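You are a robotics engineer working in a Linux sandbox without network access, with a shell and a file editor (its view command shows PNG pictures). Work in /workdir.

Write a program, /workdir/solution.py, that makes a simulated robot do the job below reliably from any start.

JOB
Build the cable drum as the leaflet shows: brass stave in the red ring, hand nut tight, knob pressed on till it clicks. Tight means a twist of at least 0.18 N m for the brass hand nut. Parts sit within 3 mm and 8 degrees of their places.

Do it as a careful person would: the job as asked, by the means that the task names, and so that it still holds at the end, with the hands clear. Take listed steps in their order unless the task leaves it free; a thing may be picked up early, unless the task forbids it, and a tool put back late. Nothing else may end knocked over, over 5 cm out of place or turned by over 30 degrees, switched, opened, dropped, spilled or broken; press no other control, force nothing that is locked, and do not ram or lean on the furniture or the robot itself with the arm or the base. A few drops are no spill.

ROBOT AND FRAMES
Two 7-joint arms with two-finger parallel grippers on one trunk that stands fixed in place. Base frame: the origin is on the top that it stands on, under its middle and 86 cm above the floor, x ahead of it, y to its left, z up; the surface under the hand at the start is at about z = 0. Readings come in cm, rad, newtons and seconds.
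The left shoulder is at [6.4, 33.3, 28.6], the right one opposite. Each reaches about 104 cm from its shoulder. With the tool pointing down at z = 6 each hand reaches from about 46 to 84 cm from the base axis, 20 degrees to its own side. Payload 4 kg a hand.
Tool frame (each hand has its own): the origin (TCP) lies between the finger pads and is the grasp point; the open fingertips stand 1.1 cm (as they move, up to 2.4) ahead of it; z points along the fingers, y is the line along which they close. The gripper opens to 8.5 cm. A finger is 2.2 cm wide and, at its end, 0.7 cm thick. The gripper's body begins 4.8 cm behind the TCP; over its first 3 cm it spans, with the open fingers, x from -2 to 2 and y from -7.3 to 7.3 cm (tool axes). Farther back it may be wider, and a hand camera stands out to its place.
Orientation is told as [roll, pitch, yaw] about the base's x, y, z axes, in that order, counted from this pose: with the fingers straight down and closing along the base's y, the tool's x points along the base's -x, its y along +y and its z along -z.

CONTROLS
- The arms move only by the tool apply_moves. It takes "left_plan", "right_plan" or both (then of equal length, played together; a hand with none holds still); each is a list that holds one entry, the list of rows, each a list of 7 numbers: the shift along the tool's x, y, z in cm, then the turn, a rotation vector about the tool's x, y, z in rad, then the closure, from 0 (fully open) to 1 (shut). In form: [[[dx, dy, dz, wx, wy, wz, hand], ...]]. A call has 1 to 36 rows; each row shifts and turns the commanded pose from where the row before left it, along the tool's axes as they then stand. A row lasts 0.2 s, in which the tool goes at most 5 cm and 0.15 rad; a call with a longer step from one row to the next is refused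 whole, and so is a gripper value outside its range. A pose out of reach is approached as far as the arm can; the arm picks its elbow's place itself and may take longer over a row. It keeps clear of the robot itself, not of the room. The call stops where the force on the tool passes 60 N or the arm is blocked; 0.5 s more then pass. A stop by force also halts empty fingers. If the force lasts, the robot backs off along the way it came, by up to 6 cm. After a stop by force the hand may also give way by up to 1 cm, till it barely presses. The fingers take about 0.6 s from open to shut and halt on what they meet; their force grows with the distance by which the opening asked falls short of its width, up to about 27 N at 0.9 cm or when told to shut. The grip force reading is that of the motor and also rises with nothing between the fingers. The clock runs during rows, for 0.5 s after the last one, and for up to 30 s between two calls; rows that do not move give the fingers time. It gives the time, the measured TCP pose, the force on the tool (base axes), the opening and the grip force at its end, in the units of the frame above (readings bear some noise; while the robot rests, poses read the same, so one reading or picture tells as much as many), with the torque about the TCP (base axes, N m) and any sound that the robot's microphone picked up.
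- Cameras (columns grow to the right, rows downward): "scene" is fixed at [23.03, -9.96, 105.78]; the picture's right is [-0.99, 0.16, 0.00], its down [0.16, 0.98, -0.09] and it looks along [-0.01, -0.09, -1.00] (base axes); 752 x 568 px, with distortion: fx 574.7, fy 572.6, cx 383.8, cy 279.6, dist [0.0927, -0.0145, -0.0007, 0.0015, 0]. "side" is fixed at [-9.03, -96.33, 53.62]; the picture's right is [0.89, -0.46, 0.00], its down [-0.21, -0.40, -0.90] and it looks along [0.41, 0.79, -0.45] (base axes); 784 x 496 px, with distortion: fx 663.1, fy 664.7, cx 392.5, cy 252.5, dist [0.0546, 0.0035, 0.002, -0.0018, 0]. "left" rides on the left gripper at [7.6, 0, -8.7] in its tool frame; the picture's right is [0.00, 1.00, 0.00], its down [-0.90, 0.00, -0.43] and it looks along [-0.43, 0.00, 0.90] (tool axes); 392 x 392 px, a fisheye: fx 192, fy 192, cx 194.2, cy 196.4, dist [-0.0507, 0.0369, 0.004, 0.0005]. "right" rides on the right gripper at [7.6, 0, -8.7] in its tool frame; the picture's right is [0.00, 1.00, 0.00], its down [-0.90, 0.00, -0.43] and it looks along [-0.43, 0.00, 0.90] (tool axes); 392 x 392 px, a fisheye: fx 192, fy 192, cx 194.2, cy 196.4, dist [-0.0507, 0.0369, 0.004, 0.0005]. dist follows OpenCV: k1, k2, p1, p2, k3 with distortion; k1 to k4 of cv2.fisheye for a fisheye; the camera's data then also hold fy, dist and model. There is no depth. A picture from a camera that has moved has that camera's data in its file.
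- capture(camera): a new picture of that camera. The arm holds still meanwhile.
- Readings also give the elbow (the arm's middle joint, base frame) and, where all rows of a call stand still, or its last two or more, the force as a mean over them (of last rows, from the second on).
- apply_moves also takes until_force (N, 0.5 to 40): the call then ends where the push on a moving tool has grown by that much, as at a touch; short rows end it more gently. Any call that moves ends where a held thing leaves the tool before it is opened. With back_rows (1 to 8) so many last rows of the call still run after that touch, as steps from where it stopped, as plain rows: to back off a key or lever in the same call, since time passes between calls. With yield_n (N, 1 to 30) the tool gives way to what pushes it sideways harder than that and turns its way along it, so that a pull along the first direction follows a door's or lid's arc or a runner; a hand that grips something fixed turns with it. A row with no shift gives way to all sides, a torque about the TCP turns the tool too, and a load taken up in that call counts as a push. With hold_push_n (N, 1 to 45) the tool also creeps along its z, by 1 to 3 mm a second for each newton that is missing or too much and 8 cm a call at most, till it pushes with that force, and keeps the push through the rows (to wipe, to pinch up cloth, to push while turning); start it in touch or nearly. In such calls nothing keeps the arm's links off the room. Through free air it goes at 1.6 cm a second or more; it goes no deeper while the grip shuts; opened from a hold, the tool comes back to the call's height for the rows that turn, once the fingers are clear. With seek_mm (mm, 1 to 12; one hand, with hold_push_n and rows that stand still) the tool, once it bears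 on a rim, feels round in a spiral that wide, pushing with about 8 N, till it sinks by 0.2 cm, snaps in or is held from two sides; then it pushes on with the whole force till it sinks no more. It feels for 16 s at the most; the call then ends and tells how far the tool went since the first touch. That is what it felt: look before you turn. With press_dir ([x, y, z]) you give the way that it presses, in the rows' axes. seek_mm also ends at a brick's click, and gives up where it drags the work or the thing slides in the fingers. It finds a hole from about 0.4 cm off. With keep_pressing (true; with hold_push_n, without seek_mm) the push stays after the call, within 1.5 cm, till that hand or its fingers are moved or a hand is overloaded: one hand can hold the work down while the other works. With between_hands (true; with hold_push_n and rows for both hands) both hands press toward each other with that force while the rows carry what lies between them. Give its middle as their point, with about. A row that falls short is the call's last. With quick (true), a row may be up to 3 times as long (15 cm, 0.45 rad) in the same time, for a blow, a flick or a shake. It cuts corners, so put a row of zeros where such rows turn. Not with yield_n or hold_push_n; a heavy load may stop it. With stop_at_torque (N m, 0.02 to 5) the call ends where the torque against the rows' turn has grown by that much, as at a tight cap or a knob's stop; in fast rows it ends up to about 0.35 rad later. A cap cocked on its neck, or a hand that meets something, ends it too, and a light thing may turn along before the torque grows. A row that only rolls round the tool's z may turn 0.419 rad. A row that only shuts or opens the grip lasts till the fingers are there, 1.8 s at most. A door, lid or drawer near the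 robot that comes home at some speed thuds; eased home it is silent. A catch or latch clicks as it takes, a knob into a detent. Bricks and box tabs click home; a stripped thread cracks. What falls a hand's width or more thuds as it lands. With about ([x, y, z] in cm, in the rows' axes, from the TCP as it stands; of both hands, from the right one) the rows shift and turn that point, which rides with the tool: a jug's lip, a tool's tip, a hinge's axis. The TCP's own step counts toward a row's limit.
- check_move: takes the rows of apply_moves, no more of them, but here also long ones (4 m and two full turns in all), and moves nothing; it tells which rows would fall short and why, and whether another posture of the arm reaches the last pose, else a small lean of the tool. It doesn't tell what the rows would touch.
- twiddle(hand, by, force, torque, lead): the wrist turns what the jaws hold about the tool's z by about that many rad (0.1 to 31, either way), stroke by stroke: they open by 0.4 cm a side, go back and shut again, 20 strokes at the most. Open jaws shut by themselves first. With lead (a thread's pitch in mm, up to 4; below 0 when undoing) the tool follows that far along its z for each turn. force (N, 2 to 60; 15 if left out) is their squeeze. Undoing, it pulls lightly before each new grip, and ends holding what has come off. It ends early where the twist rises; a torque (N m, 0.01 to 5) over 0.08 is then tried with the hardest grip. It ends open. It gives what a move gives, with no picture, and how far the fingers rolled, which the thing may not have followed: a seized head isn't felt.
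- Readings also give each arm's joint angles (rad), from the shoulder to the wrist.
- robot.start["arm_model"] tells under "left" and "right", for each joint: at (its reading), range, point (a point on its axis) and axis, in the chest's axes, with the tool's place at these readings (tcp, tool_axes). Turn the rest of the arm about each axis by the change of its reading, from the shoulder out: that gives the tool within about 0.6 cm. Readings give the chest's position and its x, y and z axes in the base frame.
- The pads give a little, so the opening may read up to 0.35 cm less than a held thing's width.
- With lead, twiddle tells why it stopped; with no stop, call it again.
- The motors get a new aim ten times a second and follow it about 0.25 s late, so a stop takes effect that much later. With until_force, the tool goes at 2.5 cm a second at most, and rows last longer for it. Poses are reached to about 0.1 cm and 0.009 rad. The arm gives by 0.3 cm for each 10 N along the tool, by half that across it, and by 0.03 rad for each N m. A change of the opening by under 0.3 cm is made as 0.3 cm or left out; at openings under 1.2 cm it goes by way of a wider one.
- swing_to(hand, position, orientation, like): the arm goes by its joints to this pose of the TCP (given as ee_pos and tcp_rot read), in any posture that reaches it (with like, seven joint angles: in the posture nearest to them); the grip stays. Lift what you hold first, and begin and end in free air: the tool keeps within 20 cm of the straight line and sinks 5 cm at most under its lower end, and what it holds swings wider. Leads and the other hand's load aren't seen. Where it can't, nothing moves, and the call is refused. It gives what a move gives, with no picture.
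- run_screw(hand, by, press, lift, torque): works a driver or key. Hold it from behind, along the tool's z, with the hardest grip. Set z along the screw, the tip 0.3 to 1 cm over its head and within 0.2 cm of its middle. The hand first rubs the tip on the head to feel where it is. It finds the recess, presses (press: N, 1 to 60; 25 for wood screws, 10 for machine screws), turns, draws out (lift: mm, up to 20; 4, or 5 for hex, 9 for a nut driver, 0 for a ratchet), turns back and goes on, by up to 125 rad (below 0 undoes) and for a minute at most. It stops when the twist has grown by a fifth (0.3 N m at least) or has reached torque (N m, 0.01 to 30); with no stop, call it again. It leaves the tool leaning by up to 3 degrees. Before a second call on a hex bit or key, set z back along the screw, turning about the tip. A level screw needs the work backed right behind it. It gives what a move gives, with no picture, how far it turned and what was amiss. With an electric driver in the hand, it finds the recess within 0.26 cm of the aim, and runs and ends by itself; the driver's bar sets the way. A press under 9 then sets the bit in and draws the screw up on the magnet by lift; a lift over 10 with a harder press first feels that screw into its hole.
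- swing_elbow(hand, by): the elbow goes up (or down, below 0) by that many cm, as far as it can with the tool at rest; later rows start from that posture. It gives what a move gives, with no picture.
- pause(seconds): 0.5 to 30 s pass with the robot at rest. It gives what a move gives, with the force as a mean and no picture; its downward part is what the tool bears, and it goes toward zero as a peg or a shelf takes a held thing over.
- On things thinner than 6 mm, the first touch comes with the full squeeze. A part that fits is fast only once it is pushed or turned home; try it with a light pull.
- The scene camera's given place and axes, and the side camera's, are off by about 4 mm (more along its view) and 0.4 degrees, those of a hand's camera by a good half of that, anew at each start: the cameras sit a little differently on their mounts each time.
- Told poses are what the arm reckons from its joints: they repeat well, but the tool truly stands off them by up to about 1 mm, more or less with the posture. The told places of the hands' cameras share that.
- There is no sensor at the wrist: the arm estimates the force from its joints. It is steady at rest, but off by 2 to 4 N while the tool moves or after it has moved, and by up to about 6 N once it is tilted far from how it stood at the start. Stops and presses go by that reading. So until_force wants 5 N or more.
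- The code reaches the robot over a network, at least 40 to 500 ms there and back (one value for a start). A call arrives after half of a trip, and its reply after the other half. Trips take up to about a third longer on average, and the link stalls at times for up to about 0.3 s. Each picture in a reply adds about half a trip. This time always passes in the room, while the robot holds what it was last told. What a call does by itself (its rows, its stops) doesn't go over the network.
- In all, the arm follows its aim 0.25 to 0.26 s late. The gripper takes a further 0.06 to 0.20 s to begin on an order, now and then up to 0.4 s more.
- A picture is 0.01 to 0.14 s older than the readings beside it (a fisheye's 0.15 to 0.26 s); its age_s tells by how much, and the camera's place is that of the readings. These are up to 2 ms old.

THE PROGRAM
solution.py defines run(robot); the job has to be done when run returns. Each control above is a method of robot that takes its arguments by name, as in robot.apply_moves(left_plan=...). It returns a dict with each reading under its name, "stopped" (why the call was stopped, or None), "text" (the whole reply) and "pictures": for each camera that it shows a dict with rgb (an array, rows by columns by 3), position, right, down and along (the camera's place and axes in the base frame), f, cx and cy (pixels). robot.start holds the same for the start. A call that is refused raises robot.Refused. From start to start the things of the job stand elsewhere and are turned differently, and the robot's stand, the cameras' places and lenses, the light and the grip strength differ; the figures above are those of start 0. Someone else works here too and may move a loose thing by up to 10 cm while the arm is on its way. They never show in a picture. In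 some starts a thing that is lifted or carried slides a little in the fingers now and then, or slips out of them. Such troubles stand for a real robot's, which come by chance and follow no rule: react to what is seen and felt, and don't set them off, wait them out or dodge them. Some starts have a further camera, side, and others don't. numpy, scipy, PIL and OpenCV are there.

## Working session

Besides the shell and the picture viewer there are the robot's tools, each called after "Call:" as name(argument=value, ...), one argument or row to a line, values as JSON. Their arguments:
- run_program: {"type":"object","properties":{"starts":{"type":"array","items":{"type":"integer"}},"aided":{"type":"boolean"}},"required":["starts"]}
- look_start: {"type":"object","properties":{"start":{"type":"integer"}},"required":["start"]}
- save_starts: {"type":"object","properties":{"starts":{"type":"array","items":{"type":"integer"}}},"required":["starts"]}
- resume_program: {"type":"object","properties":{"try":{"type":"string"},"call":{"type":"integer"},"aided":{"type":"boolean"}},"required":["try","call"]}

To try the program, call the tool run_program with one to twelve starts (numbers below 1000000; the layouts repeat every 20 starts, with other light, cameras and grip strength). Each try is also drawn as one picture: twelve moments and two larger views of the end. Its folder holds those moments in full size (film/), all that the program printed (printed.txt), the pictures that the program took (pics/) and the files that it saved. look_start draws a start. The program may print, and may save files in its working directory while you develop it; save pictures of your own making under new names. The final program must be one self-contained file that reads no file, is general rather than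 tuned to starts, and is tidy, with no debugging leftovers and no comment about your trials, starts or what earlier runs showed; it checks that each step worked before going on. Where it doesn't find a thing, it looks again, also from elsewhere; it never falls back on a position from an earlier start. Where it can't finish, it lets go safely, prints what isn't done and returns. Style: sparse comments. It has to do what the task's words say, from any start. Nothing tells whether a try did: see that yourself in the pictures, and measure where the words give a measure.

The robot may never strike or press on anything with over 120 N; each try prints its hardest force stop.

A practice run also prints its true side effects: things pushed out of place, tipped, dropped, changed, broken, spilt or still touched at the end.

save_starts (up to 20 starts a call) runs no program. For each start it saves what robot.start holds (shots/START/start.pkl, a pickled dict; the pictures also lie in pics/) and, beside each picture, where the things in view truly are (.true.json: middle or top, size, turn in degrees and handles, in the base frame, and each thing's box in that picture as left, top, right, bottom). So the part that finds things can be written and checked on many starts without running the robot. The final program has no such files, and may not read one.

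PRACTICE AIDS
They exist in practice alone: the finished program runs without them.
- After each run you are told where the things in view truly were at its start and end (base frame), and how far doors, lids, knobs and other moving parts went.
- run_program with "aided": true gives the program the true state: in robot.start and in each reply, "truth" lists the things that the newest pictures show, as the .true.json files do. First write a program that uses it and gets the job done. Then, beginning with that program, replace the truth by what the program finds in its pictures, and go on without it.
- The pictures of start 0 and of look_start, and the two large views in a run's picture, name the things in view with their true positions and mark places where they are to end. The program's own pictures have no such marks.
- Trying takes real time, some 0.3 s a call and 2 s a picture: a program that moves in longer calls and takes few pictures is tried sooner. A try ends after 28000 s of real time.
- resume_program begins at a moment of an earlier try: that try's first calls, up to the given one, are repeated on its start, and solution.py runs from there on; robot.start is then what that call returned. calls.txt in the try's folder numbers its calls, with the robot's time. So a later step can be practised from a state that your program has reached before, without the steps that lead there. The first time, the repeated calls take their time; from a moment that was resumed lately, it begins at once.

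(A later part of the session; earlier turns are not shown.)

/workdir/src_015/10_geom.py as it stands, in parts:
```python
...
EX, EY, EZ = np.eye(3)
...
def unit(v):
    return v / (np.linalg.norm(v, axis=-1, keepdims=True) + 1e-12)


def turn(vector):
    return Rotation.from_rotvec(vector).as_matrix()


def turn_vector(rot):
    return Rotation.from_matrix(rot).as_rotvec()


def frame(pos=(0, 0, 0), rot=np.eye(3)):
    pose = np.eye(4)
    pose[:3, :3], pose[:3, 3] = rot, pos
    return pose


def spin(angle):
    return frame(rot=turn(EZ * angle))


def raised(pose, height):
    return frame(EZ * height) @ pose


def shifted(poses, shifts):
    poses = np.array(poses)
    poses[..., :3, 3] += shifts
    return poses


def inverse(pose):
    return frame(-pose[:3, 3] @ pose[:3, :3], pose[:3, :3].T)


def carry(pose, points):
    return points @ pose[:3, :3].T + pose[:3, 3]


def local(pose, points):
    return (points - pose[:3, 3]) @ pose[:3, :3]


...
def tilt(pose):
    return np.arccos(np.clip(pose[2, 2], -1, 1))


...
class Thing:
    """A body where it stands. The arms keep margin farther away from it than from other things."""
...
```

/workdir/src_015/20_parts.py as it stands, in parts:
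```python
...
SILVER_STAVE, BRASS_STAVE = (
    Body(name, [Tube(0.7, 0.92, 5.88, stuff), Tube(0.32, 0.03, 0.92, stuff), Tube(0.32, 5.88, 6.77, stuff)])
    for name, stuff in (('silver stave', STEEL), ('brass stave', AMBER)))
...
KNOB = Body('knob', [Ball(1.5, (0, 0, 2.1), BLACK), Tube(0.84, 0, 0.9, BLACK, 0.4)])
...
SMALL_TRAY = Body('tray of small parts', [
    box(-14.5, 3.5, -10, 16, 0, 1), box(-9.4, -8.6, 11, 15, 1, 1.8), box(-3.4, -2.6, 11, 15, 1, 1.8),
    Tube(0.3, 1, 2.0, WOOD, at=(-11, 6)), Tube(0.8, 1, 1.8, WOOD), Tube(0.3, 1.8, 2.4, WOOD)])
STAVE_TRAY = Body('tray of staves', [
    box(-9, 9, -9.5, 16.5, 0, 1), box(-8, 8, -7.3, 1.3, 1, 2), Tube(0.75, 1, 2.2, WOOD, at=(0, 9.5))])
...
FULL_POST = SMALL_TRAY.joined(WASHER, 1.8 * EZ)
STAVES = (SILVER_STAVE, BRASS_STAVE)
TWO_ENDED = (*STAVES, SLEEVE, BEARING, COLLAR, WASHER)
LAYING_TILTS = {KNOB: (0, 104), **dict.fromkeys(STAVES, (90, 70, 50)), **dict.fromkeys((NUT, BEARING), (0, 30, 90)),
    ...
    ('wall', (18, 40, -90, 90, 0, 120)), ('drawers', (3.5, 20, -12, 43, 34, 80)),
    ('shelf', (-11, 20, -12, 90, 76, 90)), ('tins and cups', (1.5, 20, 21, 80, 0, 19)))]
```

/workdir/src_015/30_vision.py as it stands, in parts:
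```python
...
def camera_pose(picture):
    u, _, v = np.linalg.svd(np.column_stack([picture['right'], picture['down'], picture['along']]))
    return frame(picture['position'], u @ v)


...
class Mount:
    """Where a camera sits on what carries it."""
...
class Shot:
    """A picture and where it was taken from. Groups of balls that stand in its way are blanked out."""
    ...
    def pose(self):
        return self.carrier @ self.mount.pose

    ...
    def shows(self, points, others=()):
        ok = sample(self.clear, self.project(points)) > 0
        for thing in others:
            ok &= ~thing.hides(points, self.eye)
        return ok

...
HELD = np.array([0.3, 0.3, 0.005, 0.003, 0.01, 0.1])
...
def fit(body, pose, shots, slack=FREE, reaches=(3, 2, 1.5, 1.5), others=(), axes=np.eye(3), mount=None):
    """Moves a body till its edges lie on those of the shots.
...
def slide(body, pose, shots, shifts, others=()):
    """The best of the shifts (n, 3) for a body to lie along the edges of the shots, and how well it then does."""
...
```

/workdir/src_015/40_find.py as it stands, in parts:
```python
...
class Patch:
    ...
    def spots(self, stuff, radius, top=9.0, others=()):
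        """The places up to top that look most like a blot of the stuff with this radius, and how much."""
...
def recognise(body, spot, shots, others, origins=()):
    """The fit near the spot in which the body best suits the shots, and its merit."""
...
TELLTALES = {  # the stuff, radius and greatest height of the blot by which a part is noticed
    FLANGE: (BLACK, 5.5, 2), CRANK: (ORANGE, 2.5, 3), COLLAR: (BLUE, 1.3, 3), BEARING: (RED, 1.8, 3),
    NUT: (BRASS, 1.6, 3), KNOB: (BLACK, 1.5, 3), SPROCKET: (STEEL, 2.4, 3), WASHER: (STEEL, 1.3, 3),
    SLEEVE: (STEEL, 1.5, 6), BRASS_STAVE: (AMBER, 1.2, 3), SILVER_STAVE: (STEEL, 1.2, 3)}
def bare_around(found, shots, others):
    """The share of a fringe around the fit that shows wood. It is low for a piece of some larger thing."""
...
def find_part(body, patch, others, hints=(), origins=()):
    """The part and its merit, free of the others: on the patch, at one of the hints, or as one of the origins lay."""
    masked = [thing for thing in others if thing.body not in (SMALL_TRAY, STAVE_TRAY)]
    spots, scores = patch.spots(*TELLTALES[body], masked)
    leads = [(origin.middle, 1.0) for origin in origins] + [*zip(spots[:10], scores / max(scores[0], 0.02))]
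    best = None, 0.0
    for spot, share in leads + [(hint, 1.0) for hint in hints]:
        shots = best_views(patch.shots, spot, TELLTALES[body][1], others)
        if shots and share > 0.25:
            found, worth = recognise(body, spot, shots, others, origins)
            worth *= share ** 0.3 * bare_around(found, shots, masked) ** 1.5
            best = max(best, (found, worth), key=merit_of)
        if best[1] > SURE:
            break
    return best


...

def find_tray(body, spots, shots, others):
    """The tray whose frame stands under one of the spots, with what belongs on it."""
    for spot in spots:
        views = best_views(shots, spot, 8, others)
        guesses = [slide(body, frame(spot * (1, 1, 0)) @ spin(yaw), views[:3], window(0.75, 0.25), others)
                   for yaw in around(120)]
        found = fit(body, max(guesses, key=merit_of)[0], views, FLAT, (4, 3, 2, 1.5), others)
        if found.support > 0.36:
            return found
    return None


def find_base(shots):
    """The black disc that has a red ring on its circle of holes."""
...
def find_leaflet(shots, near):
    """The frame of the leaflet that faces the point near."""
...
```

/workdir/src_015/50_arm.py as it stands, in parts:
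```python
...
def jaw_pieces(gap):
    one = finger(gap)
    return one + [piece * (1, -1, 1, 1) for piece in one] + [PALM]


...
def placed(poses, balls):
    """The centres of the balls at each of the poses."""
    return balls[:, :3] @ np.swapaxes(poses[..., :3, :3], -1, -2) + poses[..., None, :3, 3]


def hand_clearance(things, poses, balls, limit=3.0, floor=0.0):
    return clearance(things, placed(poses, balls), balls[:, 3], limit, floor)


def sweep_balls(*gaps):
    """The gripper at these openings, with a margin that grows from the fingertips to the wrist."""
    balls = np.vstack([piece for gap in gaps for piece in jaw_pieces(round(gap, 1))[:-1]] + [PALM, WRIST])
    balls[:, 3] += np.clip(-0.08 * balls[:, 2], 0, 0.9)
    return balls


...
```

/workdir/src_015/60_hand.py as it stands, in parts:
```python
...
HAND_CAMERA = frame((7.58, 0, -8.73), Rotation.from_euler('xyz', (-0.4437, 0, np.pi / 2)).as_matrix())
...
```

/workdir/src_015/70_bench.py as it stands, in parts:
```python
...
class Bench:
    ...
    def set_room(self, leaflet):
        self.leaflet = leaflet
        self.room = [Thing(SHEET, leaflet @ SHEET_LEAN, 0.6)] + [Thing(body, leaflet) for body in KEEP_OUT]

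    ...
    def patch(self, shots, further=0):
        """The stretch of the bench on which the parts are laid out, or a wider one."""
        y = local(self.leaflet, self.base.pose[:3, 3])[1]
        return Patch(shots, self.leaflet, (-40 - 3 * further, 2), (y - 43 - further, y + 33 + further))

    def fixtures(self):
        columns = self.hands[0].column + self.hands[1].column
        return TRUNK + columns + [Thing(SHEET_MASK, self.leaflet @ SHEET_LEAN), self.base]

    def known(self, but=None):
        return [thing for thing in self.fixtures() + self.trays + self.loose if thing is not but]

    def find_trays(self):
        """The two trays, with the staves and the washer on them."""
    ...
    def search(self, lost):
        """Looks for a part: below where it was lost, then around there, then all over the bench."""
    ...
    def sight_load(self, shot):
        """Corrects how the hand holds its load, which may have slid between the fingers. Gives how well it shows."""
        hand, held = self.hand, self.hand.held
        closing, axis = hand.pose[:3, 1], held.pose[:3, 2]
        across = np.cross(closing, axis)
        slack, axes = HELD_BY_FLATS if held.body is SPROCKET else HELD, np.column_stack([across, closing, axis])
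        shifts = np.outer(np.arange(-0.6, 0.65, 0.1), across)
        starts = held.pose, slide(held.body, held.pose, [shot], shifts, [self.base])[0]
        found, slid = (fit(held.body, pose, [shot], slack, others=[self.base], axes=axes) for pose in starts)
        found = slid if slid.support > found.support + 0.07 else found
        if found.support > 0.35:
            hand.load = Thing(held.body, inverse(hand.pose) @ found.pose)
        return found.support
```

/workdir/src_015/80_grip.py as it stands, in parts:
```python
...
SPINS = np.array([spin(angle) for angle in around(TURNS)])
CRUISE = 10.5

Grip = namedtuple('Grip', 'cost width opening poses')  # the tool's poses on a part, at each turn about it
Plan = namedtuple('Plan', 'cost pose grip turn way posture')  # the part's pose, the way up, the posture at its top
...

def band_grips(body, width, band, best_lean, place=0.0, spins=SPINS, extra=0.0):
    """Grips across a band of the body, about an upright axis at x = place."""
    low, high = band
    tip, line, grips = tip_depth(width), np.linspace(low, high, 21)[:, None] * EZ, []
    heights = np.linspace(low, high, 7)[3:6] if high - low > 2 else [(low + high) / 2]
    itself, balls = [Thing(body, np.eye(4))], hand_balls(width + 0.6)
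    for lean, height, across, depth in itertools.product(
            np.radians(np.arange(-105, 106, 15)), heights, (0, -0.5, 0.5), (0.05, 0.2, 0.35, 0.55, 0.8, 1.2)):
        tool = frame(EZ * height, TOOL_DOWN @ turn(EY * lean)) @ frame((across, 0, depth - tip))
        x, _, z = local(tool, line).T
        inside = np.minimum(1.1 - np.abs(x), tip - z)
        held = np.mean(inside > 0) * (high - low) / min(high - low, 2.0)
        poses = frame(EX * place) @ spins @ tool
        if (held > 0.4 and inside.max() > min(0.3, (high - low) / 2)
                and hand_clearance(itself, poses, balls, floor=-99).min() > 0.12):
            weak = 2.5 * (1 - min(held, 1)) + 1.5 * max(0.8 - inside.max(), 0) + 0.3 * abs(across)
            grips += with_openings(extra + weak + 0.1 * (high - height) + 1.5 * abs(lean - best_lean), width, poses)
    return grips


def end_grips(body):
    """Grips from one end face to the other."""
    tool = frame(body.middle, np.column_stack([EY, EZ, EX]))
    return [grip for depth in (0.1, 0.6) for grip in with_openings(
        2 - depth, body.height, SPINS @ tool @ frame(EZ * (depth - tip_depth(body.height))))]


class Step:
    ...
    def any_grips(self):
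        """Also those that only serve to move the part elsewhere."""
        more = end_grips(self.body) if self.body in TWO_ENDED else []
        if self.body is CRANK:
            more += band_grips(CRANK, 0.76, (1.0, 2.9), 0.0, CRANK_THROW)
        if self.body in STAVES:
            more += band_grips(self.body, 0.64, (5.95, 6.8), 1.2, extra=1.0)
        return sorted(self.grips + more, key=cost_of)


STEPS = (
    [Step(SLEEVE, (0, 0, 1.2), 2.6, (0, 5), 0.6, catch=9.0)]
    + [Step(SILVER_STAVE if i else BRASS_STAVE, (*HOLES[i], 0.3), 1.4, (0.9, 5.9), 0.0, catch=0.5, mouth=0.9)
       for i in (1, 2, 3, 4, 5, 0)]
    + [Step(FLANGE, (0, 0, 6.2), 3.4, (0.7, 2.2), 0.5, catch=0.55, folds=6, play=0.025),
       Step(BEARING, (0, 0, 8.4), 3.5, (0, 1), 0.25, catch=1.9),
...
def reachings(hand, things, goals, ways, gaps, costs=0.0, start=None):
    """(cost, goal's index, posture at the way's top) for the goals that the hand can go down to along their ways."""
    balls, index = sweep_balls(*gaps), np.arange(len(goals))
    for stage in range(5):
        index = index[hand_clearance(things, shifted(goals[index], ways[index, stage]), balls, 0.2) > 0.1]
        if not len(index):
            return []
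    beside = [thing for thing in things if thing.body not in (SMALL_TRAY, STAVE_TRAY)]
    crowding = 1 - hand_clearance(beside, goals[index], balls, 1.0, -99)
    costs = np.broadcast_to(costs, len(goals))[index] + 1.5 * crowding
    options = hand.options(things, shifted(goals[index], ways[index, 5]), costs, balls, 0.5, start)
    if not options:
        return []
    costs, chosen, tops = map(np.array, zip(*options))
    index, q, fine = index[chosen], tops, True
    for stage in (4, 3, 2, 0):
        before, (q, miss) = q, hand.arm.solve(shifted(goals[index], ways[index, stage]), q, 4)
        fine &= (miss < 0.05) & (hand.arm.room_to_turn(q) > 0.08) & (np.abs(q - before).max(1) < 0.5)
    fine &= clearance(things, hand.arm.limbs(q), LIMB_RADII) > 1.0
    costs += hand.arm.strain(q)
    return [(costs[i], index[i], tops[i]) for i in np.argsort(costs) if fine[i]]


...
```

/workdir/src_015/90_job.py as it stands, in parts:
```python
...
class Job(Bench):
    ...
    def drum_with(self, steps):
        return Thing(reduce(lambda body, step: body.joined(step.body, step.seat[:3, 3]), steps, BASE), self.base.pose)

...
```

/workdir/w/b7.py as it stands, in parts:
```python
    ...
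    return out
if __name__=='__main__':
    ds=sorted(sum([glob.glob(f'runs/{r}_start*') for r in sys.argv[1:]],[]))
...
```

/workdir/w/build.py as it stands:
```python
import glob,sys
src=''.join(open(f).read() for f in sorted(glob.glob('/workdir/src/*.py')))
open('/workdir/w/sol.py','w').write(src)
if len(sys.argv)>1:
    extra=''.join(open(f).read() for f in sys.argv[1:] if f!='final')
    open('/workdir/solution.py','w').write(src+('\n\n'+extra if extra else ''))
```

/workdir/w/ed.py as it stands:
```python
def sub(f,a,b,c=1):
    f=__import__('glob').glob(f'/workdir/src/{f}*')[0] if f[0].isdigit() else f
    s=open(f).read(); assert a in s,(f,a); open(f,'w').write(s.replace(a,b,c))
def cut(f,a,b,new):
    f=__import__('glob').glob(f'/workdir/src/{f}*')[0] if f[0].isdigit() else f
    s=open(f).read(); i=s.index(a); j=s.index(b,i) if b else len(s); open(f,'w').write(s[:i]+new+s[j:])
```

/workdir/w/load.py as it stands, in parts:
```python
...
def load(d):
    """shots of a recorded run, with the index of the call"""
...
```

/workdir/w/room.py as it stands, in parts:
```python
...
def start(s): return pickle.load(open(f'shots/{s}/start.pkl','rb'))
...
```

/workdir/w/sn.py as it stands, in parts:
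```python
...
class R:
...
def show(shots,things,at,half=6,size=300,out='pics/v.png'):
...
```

```bash
cd /workdir; cat > w/pl.py <<'E'
"""from pl import * : shots from a run's pics/ folder (told camera poses)"""
from sn import *
import json,os
def pic(run,n):
    f=glob.glob(f'/workdir/runs/{run}/pics/{n:03d}_*.png')[0]; p=json.load(open(f[:-4]+'.json')); p['rgb']=cv2.imread(f)[...,::-1].copy(); return p
def pshot(run,n,gap=0.0,mount=None):
    p=pic(run,n); tool=camera_pose(p)@inverse(HAND_CAMERA)
    return Shot(p,mount or Mount(HAND_CAMERA),tool,[np.column_stack([placed(tool,b),b[:,3]]) for b in jaw_pieces(gap)])
def numbers(run): return sorted({int(os.path.basename(f)[:3]) for f in glob.glob(f'/workdir/runs/{run}/pics/*.png')})
E
cat > w/k1.py <<'E'
from pl import *
ims=[]
for run,ns in (('015_start67',[544,547,583,677,680,756,812,815]),('015_start63',[579,582,585,631])):
  for n in ns:
    sh=pshot(run,n,3.0); T=sh.carrier
    # nominal: ball centre between the pads, axis vertical and square to the closing direction
    y=T[:3,1]; z=unit(EZ-y*y[2]); R=np.column_stack([np.cross(y,z),y,z]); best=None
    for dx in np.arange(-.8,.9,.4):
      for dz in np.arange(1,2.4,.3):
        P=frame(carry(T,np.array([dx,0,dz])),R)@frame(-2.1*EZ); f=fit(KNOB,P,[sh],np.array([.3,.02,.3,.003,.003,1e-4]),axes=R)
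        if best is None or f.support>best.support: best=f
    line=f'{run[-2:]} {n} tight {best.support:.2f} c {local(T,carry(best.pose,2.1*EZ))}'
    out=[]
    for sl in ([.3,.3,.005,.12,.01,1e-4],):
      for a in (-.2,0,.2):
        g=fit(KNOB,best.pose@frame(2.1*EZ,turn(EX*a))@frame(-2.1*EZ),[sh],np.array(sl),axes=R); out.append(g)
        line+=f' | {g.support:.2f} {np.degrees(turn_vector(R.T@g.pose[:3,:3]))[:2].round(0)}'
    print(line); g=max(out,key=lambda f:f.support)
    ims.append(show([sh],[best,g],best.middle,3.2,300,None))
cv2.imwrite('pics/v.png',np.vstack([np.hstack(ims[:6]),np.hstack(ims[6:])])[...,::-1])
E
export OMP_NUM_THREADS=1; python3 w/k1.py
```

```text
67 544 tight 0.50 c [ 0.85 -0.    1.1 ] | 0.38 [-9.  0.] | 0.54 [ 1. -0.] | 0.53 [11.  0.]
67 547 tight 0.44 c [-0.27  0.    2.27] | 0.43 [-8. -0.] | 0.44 [ 2. -0.] | 0.48 [13. -0.]
67 583 tight 0.51 c [-0.35  0.    2.38] | 0.50 [-9.  0.] | 0.68 [ 3. -0.] | 0.62 [ 8. -0.]
67 677 tight 0.47 c [ 0.42 -0.    1.65] | 0.40 [-9.  0.] | 0.49 [3. 0.] | 0.55 [11.  0.]
67 680 tight 0.38 c [-0.16  0.    2.24] | 0.36 [-9.  0.] | 0.49 [4. 0.] | 0.45 [11.  0.]
67 756 tight 0.41 c [-0.23  0.    2.34] | 0.36 [-9.  0.] | 0.54 [ 4. -0.] | 0.49 [13. -0.]
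67 812 tight 0.57 c [-0.01 -0.    2.39] | 0.54 [-11.   0.] | 0.52 [0. 0.] | 0.53 [12.  0.]
67 815 tight 0.52 c [-0.01  0.    2.18] | 0.46 [-9.  0.] | 0.52 [ 0. -0.] | 0.52 [10.  0.]
63 579 tight 0.51 c [-0.11 -0.    0.98] | 0.44 [-9.  0.] | 0.55 [-0.  0.] | 0.51 [7. 0.]
63 582 tight 0.54 c [-0.12 -0.    0.98] | 0.48 [-9.  0.] | 0.59 [-0.  0.] | 0.43 [11.  0.]
63 585 tight 0.55 c [-0.12 -0.    0.99] | 0.49 [-8.  0.] | 0.60 [2. 0.] | 0.50 [10.  0.]
63 631 tight 0.53 c [-0.12 -0.    0.98] | 0.51 [-7. -0.] | 0.58 [-0.  0.] | 0.49 [10.  0.]
```

View /workdir/pics/v.png

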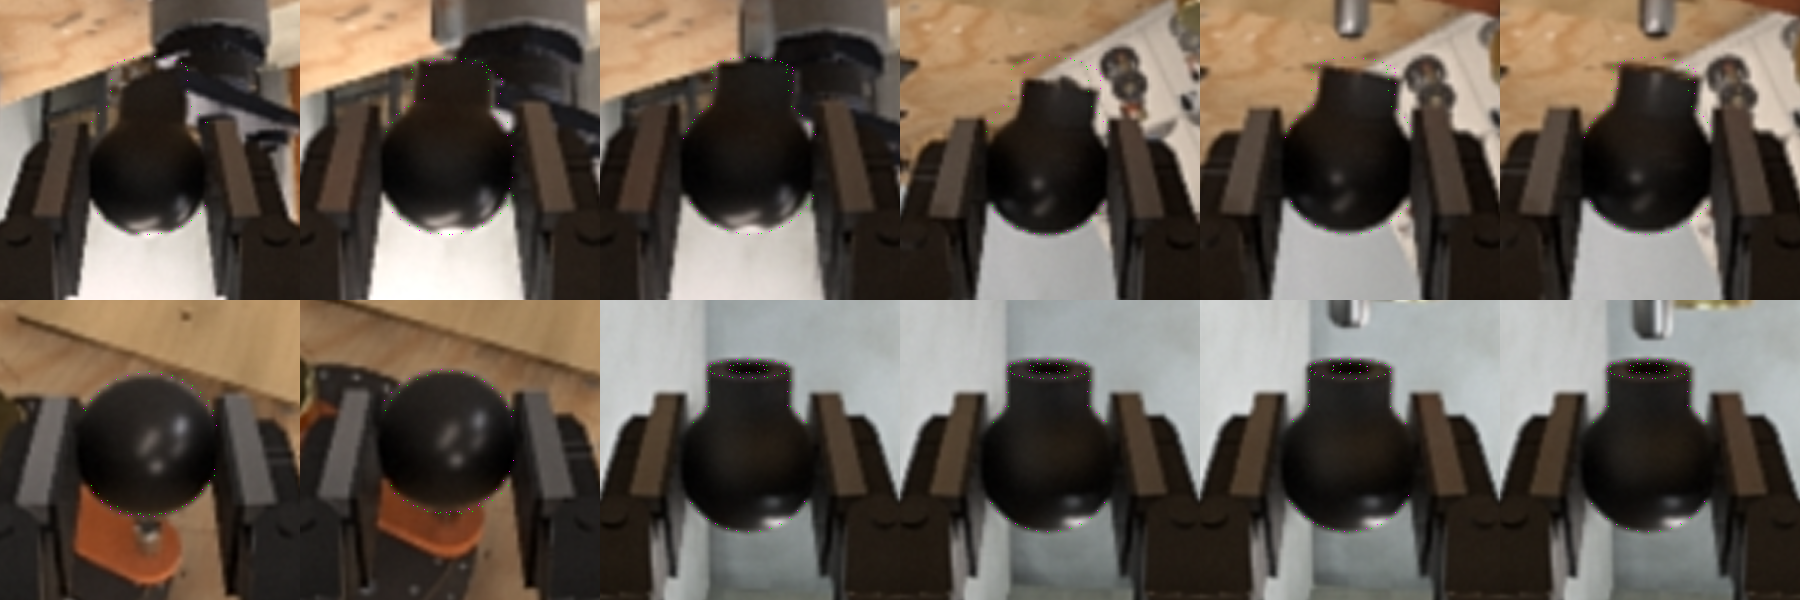

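```bash
cd /workdir; cat > w/k1.py <<'E'
from pl import *
print('angles',np.arange(-15,16,3))
for run,ns,c in (('015_start67',[544,547,552,583,608,677,680,685,756],(-.25,0,2.3)),('015_start67',[812,815],(0,0,2.25)),('015_start63',[579,582,585,631],(-.12,0,.98))):
  for n in ns:
    sh=pshot(run,n,3.0); T=sh.carrier
    y=T[:3,1]; z=unit(EZ-y*y[2]); R=np.column_stack([np.cross(y,z),y,z])
    F=[fit(KNOB,frame(carry(T,np.array(c)),R@turn(EX*a))@frame(-2.1*EZ),[sh],np.array([.3,.3,.05,.003,.01,.1]),axes=R) for a in np.radians(np.arange(-15,16,3))]
    L=[slide(KNOB,f.pose,[sh],np.zeros((1,3)))[1] for f in F]
    print(run[-2:],n,np.array([f.support for f in F]),np.argmax([f.support for f in F])*3-15,np.array(L),np.argmax(L)*3-15)
E
export OMP_NUM_THREADS=1; python3 w/k1.py
```

```text
angles [-15 -12  -9  -6  -3   0   3   6   9  12  15]
67 544 [0.38 0.36 0.44 0.47 0.48 0.43 0.48 0.49 0.48 0.47 0.35] 6 [0.18 0.17 0.2  0.19 0.19 0.28 0.25 0.22 0.24 0.2  0.16] 0
67 547 [0.39 0.43 0.41 0.43 0.4  0.4  0.48 0.46 0.51 0.47 0.51] 15 [0.19 0.19 0.17 0.15 0.14 0.21 0.19 0.24 0.26 0.24 0.23] 9
67 552 [0.41 0.46 0.46 0.45 0.42 0.49 0.48 0.55 0.57 0.48 0.41] 9 [0.2  0.23 0.21 0.18 0.17 0.23 0.24 0.23 0.26 0.21 0.16] 9
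67 583 [0.54 0.48 0.52 0.54 0.59 0.5  0.67 0.59 0.56 0.51 0.51] 3 [0.24 0.24 0.21 0.19 0.21 0.24 0.27 0.25 0.24 0.21 0.21] 3
67 608 [0.43 0.43 0.5  0.49 0.42 0.47 0.48 0.49 0.45 0.4  0.46] -9 [0.19 0.16 0.2  0.21 0.22 0.21 0.23 0.2  0.22 0.21 0.23] 3
67 677 [0.33 0.3  0.33 0.35 0.27 0.39 0.29 0.35 0.36 0.4  0.41] 15 [0.14 0.18 0.21 0.24 0.25 0.27 0.32 0.35 0.39 0.36 0.37] 9
67 680 [0.29 0.37 0.36 0.37 0.44 0.4  0.46 0.47 0.36 0.42 0.29] 6 [0.18 0.24 0.17 0.18 0.18 0.25 0.28 0.25 0.39 0.19 0.35] 9
67 685 [0.35 0.39 0.18 0.38 0.42 0.33 0.41 0.33 0.35 0.38 0.31] -3 [0.17 0.22 0.21 0.18 0.18 0.22 0.28 0.3  0.41 0.4  0.36] 9
67 756 [0.32 0.38 0.37 0.35 0.25 0.43 0.47 0.37 0.41 0.4  0.35] 3 [0.25 0.29 0.2  0.21 0.22 0.27 0.3  0.38 0.4  0.41 0.38] 12
67 812 [0.52 0.55 0.56 0.49 0.48 0.49 0.63 0.48 0.49 0.5  0.5 ] 3 [0.36 0.36 0.36 0.34 0.34 0.35 0.28 0.35 0.37 0.37 0.37] 12
67 815 [0.49 0.55 0.51 0.56 0.59 0.56 0.54 0.58 0.55 0.52 0.49] -3 [0.36 0.35 0.35 0.33 0.33 0.33 0.33 0.34 0.35 0.35 0.35] -15
63 579 [0.48 0.45 0.46 0.5  0.56 0.56 0.59 0.56 0.48 0.46 0.48] 3 [0.18 0.23 0.25 0.31 0.36 0.41 0.39 0.35 0.29 0.27 0.21] 0
63 582 [0.5  0.45 0.47 0.5  0.55 0.59 0.59 0.54 0.5  0.45 0.47] 3 [0.17 0.23 0.25 0.31 0.36 0.43 0.4  0.36 0.29 0.27 0.21] 0
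63 585 [0.49 0.45 0.48 0.49 0.55 0.62 0.59 0.54 0.49 0.47 0.5 ] 0 [0.16 0.23 0.25 0.32 0.36 0.43 0.4  0.37 0.29 0.28 0.21] 0
63 631 [0.49 0.47 0.48 0.51 0.57 0.57 0.58 0.54 0.49 0.46 0.49] 3 [0.17 0.24 0.26 0.33 0.38 0.42 0.39 0.35 0.29 0.28 0.21] 0
```

```bash
cd /workdir; cat > /tmp/e1.py <<'E'
from ed import *
sub('40','''def find_tray(''','''def rolled_knob(pose, closing, shot, others):
    """The pose of a gripped knob, whose ball may have rolled between the fingers as they closed."""
    ball, axis = carry(pose, KNOB.solids[0].centre), unit(np.cross(closing, pose[:3, 2]))
    shifts = np.outer(np.linspace(-0.12, 0.12, 7), closing)
    angles = np.linspace(-0.3, 0.3, 13)
    poses = [frame(ball, turn(axis * angle)) @ frame(-ball) @ pose for angle in angles]
    scores = np.array([slide(KNOB, pose, [shot], shifts, others)[1] for pose in poses])
    return poses[np.argmax(scores + 0.04 * np.isclose(angles, 0))]


def find_tray(''')
sub('70','''        hand, held = self.hand, self.hand.held
        closing, axis = hand.pose[:3, 1], held.pose[:3, 2]
        across = np.cross(closing, axis)
''','''        hand, held, closing = self.hand, self.hand.held, self.hand.pose[:3, 1]
        if held.body is KNOB:
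            held = Thing(KNOB, rolled_knob(held.pose, closing, shot, [self.base]))
        axis = held.pose[:3, 2]
        across = unit(np.cross(closing, axis))
''')
E
PYTHONPATH=w python3 /tmp/e1.py; cat > w/k1.py <<'E'
from pl import *
for run,ns,c in (('015_start67',[544,547,552,557,562,583,608,633,677,680,685,711,756],(-.25,0,2.3)),('015_start67',[812,815],(0,0,2.25)),('015_start63',[579,582,585,631],(-.12,0,.98))):
  for n in ns:
    sh=pshot(run,n,3.0); T=sh.carrier
    y=T[:3,1]; z=unit(EZ-y*y[2]); R=np.column_stack([np.cross(y,z),y,z])
    P=frame(carry(T,np.array(c)),R)@frame(-2.1*EZ)
    Q=rolled_knob(P,y,sh,[]); f=fit(KNOB,Q,[sh],HELD,axes=R)
    print(run[-2:],n,np.degrees(turn_vector(R.T@Q[:3,:3]))[0].round(),'%.2f'%f.support,local(T,carry(f.pose,2.1*EZ)))
E
export OMP_NUM_THREADS=1; python3 w/k1.py
```

```text
67 544 0.0 0.41 [-0.33  0.04  2.38]
67 547 0.0 0.40 [-0.25  0.02  2.3 ]
67 552 0.0 0.47 [-0.4   0.03  2.45]
67 557 0.0 0.46 [-0.39  0.01  2.43]
67 562 0.0 0.50 [-0.2  -0.07  2.26]
67 583 0.0 0.50 [-0.36  0.01  2.41]
67 608 0.0 0.43 [-0.13  0.05  2.18]
67 633 0.0 0.46 [-0.29  0.01  2.34]
67 677 9.0 0.36 [-0.4  -0.11  2.45]
67 680 6.0 0.49 [-0.17  0.02  2.22]
67 685 6.0 0.48 [-0.15  0.01  2.2 ]
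67 711 9.0 0.41 [-0.29 -0.02  2.34]
67 756 6.0 0.37 [-0.39 -0.08  2.44]
67 812 0.0 0.49 [ 0.03 -0.07  2.3 ]
67 815 0.0 0.59 [-0.01 -0.1   2.23]
63 579 0.0 0.56 [-0.14 -0.06  1.04]
63 582 0.0 0.59 [-0.13 -0.06  1.03]
63 585 0.0 0.61 [-0.13 -0.06  1.03]
63 631 0.0 0.57 [-0.13 -0.06  1.03]
```

```bash
cd /workdir; cat > w/s1.py <<'E'
import glob,re,numpy as np,collections,sys
np.set_printoptions(precision=2,suppress=True,linewidth=200)
A=lambda s:np.array(s.split(),float)
rows=[]
for f in sorted(sum((glob.glob(f'runs/{r}_*/dev.txt') for r in sys.argv[1].split(',')),[])):
    cur=None
    for l in open(f):
        m=re.search(r'^\[(\d+)\] TAKE (\D+) \[.*tilt (\d+) cost (\S+) lean (\S+)',l)
        if m: cur=dict(run=f[5:-8],call=m[1],name=m[2],tilt=int(m[3]),lean=int(m[5]),load=[],drum=[],n=0); rows.append(cur)
        m=re.search(r'load d \[(.*?)\].*sup (\S+) \| err \[(.*?)\]',l)
        if m and cur and not cur['n']: cur['load'].append((A(m[1]),A(m[3])))
        m=re.search(r'drum d .*err \[(.*?)\]',l)
        if m and cur and not cur['n']: cur['drum'].append(A(m[1]))
        if 'down to' in l and cur: cur['n']+=1
G=collections.defaultdict(list)
for r in rows:
    if r['n'] and r['load'] and r['drum']:
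        d=sum(x[0] for x in r['load']); e=r['load'][-1][1]-r['drum'][-1]
        G[r['name'].split()[-1],abs(r['lean'])>50].append((np.hypot(*e[:2]),np.hypot(*d[:2]),abs(e[2]),r['n']))
        if r['n']>2 or np.hypot(*e[:2])>.25 or np.linalg.norm(d)>.25: print(r['run'],r['call'],r['name'],'lean',r['lean'],'d',d,'e',e,'tries',r['n'])
for k,v in sorted(G.items()): v=np.array(v); print(k,len(v),'err med/90%',np.percentile(v[:,0],[50,90]),'corr',np.percentile(v[:,1],[50,90]),'z',np.percentile(v[:,2],[50,90]),'tries>1: %d'%(v[:,3]>1).sum())
E
python3 w/s1.py 012,013,014
```

```text
012_start13 330 washer lean 15 d [-0.02  0.05  0.  ] e [0.13 0.16 0.03] tries 4
012_start14 43 sleeve lean 30 d [0.01 0.05 0.  ] e [-0.17  0.02  0.05] tries 5
012_start14 281 bearing lean -30 d [-0.01  0.01  0.01] e [-0.21  0.05  0.05] tries 3
012_start14 314 collar lean 0 d [-0.01  0.02  0.  ] e [-0.21  0.08  0.05] tries 10
012_start17 210 top flange lean 60 d [0.   0.04 0.01] e [-0.25  0.12  0.01] tries 2
012_start18 258 collar lean -15 d [-0.06  0.03  0.02] e [0.01 0.22 0.03] tries 16
012_start18 380 crank arm lean 0 d [ 0.02 -0.02  0.  ] e [-0.24 -0.08  0.03] tries 1
012_start19 31 sleeve lean 60 d [-0.03  0.   -0.04] e [ 0.02  0.09 -0.01] tries 3
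013_start22 94 sleeve lean 45 d [-0.03 -0.26 -0.03] e [0.04 0.13 0.24] tries 1
013_start22 148 silver stave lean -30 d [-0.01 -0.25  0.01] e [ 0.01  0.17 -0.15] tries 4
013_start22 187 silver stave lean -15 d [0. 0. 0.] e [-0.22 -0.17 -0.05] tries 1
013_start22 211 silver stave lean 0 d [-0.06 -0.25  0.  ] e [-0.03 -0.01 -0.01] tries 1
013_start22 256 silver stave lean -15 d [-0.12 -0.28  0.03] e [-0.1  0.   0. ] tries 1
013_start22 311 brass stave lean -30 d [-0.04 -0.29  0.02] e [-0.28 -0.33 -0.18] tries 12
013_start22 390 top flange lean 30 d [-0.03 -0.26 -0.02] e [-0.1  -0.01  0.06] tries 2
013_start22 420 bearing lean 15 d [-0.03  0.09 -0.01] e [0.32 0.08 0.03] tries 14
013_start22 508 collar lean 15 d [-0.01 -0.25  0.  ] e [ 0.02 -0.02  0.04] tries 1
013_start22 579 crank arm lean -15 d [0. 0. 0.] e [0.39 0.21 0.3 ] tries 6
013_start22 646 washer lean 15 d [-0.01 -0.25  0.  ] e [0.05 0.03 0.  ] tries 1
013_start22 670 hand nut lean -15 d [ 0.   -0.27  0.  ] e [ 0.06 -0.01  0.06] tries 1
013_start22 804 knob lean 60 d [-0.07 -0.26 -0.13] e [-0.19 -0.1  -0.27] tries 1
013_start24 304 silver stave lean 15 d [-0.04  0.07 -0.01] e [ 0.89 -0.06 -0.39] tries 1
013_start24 568 crank arm lean -30 d [ 0.33  0.05 -0.19] e [-0.02 -0.09  0.11] tries 2
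013_start25 487 knob lean 90 d [0.   0.01 0.22] e [-0.19 -0.57 -0.18] tries 1
013_start26 553 knob lean 75 d [0.02 0.11 0.09] e [ 0.12  0.64 -0.12] tries 1
013_start27 618 crank arm lean 0 d [0. 0. 0.] e [0.29 0.01 1.47] tries 1
013_start29 177 silver stave lean -45 d [ 0.13  0.01 -0.13] e [-0.04  0.42 -0.1 ] tries 16
013_start29 487 collar lean -45 d [-0.12  0.04  0.12] e [-0.1  -0.31  0.03] tries 1
013_start29 641 hand nut lean 0 d [0. 0. 0.] e [0.29 0.17 0.02] tries 12
013_start33 328 collar lean -15 d [-0.07  0.05  0.02] e [-0.12 -0.02 -0.02] tries 4
013_start36 136 silver stave lean 0 d [-0.03 -0.02  0.  ] e [-0.01 -0.04  0.15] tries 21
013_start36 271 silver stave lean 0 d [-0.01 -0.04  0.  ] e [ 0.03 -0.06 -0.02] tries 21
013_start36 410 silver stave lean 0 d [-0.02  0.1   0.  ] e [-0.01  0.03  0.02] tries 21
013_start36 549 silver stave lean 60 d [ 0.02 -0.06  0.03] e [-0.05 -0.09 -0.15] tries 21
014_start41 217 top flange lean 30 d [-0.02 -0.01 -0.02] e [0.09 0.14 0.07] tries 5
014_start45 301 crank arm lean 0 d [-0.07  0.02  0.  ] e [-0.26 -0.09 -0.04] tries 1
014_start53 209 top flange lean 45 d [-0.08  0.04 -0.08] e [-0.08  0.14  0.22] tries 4
('arm', False) 29 err med/90% [0.13 0.26] corr [0.03 0.09] z [0.05 0.28] tries>1: 4
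('bearing', False) 29 err med/90% [0.08 0.15] corr [0.03 0.07] z [0.05 0.11] tries>1: 6
('bearing', True) 1 err med/90% [0.09 0.09] corr [0.01 0.01] z [0.04 0.04] tries>1: 0
('collar', False) 25 err med/90% [0.12 0.2 ] corr [0.03 0.12] z [0.04 0.07] tries>1: 6
('collar', True) 5 err med/90% [0.09 0.16] corr [0.01 0.03] z [0.07 0.08] tries>1: 0
('flange', False) 26 err med/90% [0.1  0.16] corr [0.02 0.09] z [0.05 0.17] tries>1: 3
('flange', True) 1 err med/90% [0.28 0.28] corr [0.04 0.04] z [0.01 0.01] tries>1: 1
('knob', False) 18 err med/90% [0.06 0.11] corr [0.07 0.11] z [0.04 0.08] tries>1: 1
('knob', True) 16 err med/90% [0.13 0.42] corr [0.06 0.16] z [0.08 0.2 ] tries>1: 0
('nut', False) 28 err med/90% [0.07 0.13] corr [0.03 0.07] z [0.06 0.09] tries>1: 1
('sleeve', False) 20 err med/90% [0.09 0.14] corr [0.05 0.08] z [0.07 0.12] tries>1: 2
('sleeve', True) 13 err med/90% [0.08 0.11] corr [0.03 0.06] z [0.05 0.08] tries>1: 2
('sprocket', False) 29 err med/90% [0.08 0.16] corr [0.03 0.07] z [0.06 0.1 ] tries>1: 1
('stave', False) 182 err med/90% [0.07 0.14] corr [0.06 0.11] z [0.04 0.1 ] tries>1: 6
('stave', True) 1 err med/90% [0.1 0.1] corr [0.06 0.06] z [0.15 0.15] tries>1: 1
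('washer', False) 29 err med/90% [0.1  0.16] corr [0.05 0.1 ] z [0.04 0.08] tries>1: 6
```

```bash
cd /workdir; cat > /tmp/e1.py <<'E'
from ed import *
sub('80','''    balls, index = sweep_balls(*gaps), np.arange(len(goals))
    for stage in range(5):
        index = index[hand_clearance(things, shifted(goals[index], ways[index, stage]), balls, 0.2) > 0.1]
        if not len(index):
            return []
    beside = [thing for thing in things if thing.body not in (SMALL_TRAY, STAVE_TRAY)]
    crowding = 1 - hand_clearance(beside, goals[index], balls, 1.0, -99)
    costs = np.broadcast_to(costs, len(goals))[index] + 1.5 * crowding
''','''    balls, index = sweep_balls(*gaps), np.arange(len(goals))
    trays = [thing for thing in things if thing.body in TRAYS]
    beside = [thing for thing in things if thing.body not in TRAYS]
    solid = beside + [Thing(tray.body, raised(tray.pose, -GRAZE)) for tray in trays]
    for stage in range(5):
        index = index[hand_clearance(solid, shifted(goals[index], ways[index, stage]), balls, 0.2, -GRAZE) > 0.1]
        if not len(index):
            return []
    crowding = 1 - hand_clearance(beside, goals[index], balls, 1.0, -99)
    grazing = 0.1 - hand_clearance(trays, goals[index], balls, 0.1)
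    costs = np.broadcast_to(costs, len(goals))[index] + 1.5 * crowding + 5 * grazing
''')
sub('80',"CRUISE = 10.5\n","CRUISE = 10.5\nGRAZE = 0.17  # how much nearer than to other things the fingertips may come to what a part lies on\n")
sub('20',"STAVES = (SILVER_STAVE, BRASS_STAVE)\n","TRAYS, STAVES = (SMALL_TRAY, STAVE_TRAY), (SILVER_STAVE, BRASS_STAVE)\n")
sub('40',"thing.body not in (SMALL_TRAY, STAVE_TRAY)]","thing.body not in TRAYS]")
sub('80',"def band_grips(body, width, band, best_lean, place=0.0, spins=SPINS, extra=0.0):","def band_grips(body, width, band, best_lean, place=0.0, spins=SPINS, extra=0.0, roll=0.0):")
sub('80',"TOOL_DOWN @ turn(EY * lean)) @ frame((across, 0, depth - tip))","TOOL_DOWN @ turn(EY * lean)) @ spin(roll) @ frame((across, 0, depth - tip))")
sub('80','''        more = end_grips(self.body) if self.body in TWO_ENDED else []
''','''        more = end_grips(self.body) if self.body in (*TWO_ENDED, KNOB) else []
        if self.body is KNOB:
            more += [grip for roll in (-0.5, 0.5) for grip in band_grips(KNOB, self.width, self.band, 1.3, roll=roll)]
''')
sub('20',"""('shelf', (-11, 20, -12, 90, 76, 90)), ('tins and cups', (1.5, 20, 21, 80, 0, 19)))]""","""('shelf', (-11, 20, -12, 90, 76, 90)), ('tins and cups', (1.5, 20, 21, 80, 5, 19)),
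    ('their feet', (8, 20, 21, 80, 0, 5)))]""")
sub('70',"(-40 - 3 * further, 2)","(-40 - 3 * further, 2 + further)")
E
PYTHONPATH=w python3 /tmp/e1.py; cat > w/k2.py <<'E'
from pl import *
def state(run,s,survey):
    st=pickle.load(open(f'shots/{s%20}/start.pkl','rb')); j=Job(R(st)); N=numbers(run)
    fixed=[]
    for f in glob.glob(f'runs/{run}/pics/000_s*.png'):
        p=json.load(open(f[:-4]+'.json')); p['rgb']=cv2.imread(f)[...,::-1].copy(); fixed.append(Shot(p,Mount(camera_pose(p))))
    j.base=find_base(fixed); j.set_room(find_leaflet(fixed,j.base.middle))
    j.hand=j.worker=min(j.hands,key=lambda h:np.linalg.norm(h.arm.shoulder-j.base.middle))
    j.survey=lambda:None; j.shots=[pshot(run,n,8.5,j.hand.mount) for n in N[1:10]]; j.find_trays(); j.loose=[]
    j.seated=STEPS[:survey]; j.base=j.drum_with(j.seated); return j
if __name__=='__main__':
    run='015_start68'; j=state(run,68,14); N=[n for n in numbers(run) if n>=481]
    true=np.array([54.1,10.2,1.4]); print('leaflet frame',local(j.leaflet,true),'base',local(j.leaflet,j.base.middle))
    S={n:pshot(run,n,0.0,j.hand.mount) for n in N}
    print({n:(round(float(np.linalg.norm(s.eye-true))),bool(s.shows(true[None],j.known())[0])) for n,s in S.items()})
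    vis=[s for s in S.values() if s.shows(true[None],j.known())[0]]; vis.sort(key=lambda s:np.linalg.norm(s.eye-true))
    for k in (2,8,14,len(N)):
        t=time.time(); p=j.patch(list(S.values())[:k],6); sp,sc=p.spots(*TELLTALES[KNOB],[t for t in j.known() if t.body not in TRAYS])
        i=np.linalg.norm(sp-true,axis=1).argmin(); print(k,'rank',i,sp[i],sc[i],'best',sp[0],sc[0],time.time()-t)
    t=time.time(); f,w=find_part(KNOB,p,j.known()); print(f.middle,w,time.time()-t)
    f,w=recognise(KNOB,true,vis[:4],j.known()); print(f.middle,w,bare_around(f,vis[:4],j.fixtures()),np.degrees(tilt(f.pose)))
    show(vis[:6],[f],true,10)
    pickle.dump((j.leaflet,j.base.pose,[(t.body.name,t.pose) for t in j.trays],f.pose),open('/tmp/k2.pkl','wb'))
E
export OMP_NUM_THREADS=1; python3 w/k2.py
```

```text
leaflet frame [-57.63  17.43   1.4 ] base [-27.55  19.3    7.5 ]
{481: (40, True), 485: (24, False), 489: (32, True), 492: (35, True), 496: (39, False), 499: (30, False), 502: (32, True), 505: (28, False), 509: (31, False), 512: (38, False), 516: (30, False), 519: (49, True), 522: (39, False), 525: (33, True), 529: (39, True), 532: (29, False), 535: (29, True), 538: (43, True), 542: (47, False), 545: (52, False), 548: (55, False), 553: (27, False), 556: (35, True), 559: (34, True), 562: (41, True), 565: (30, False), 568: (38, False), 572: (41, True), 576: (34, False), 579: (40, True), 582: (36, False)}
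2 rank 29 [53.99 11.7   1.  ] 0.002658218563792344 best [ 33.96 -10.68   3.  ] 0.2625855162445182 0.25175023078918457
8 rank 3 [54.64 10.22  2.  ] 0.17048519466537715 best [ 26.58 -18.15   1.  ] 0.21128004019623506 0.9396305084228516
14 rank 3 [54.64 10.22  2.  ] 0.18212216374691761 best [ 26.58 -18.15   1.  ] 0.24434296459362734 1.5350079536437988
31 rank 0 [54.64 10.22  2.  ] 0.22916365595427152 best [54.64 10.22  2.  ] 0.22916365595427152 3.1989448070526123
[54.12 10.    1.39] 0.17417587216055866 9.050245761871338
[54.13  9.98  1.58] 0.2395325771448361 0.5126306620209059 103.99999803336446
```

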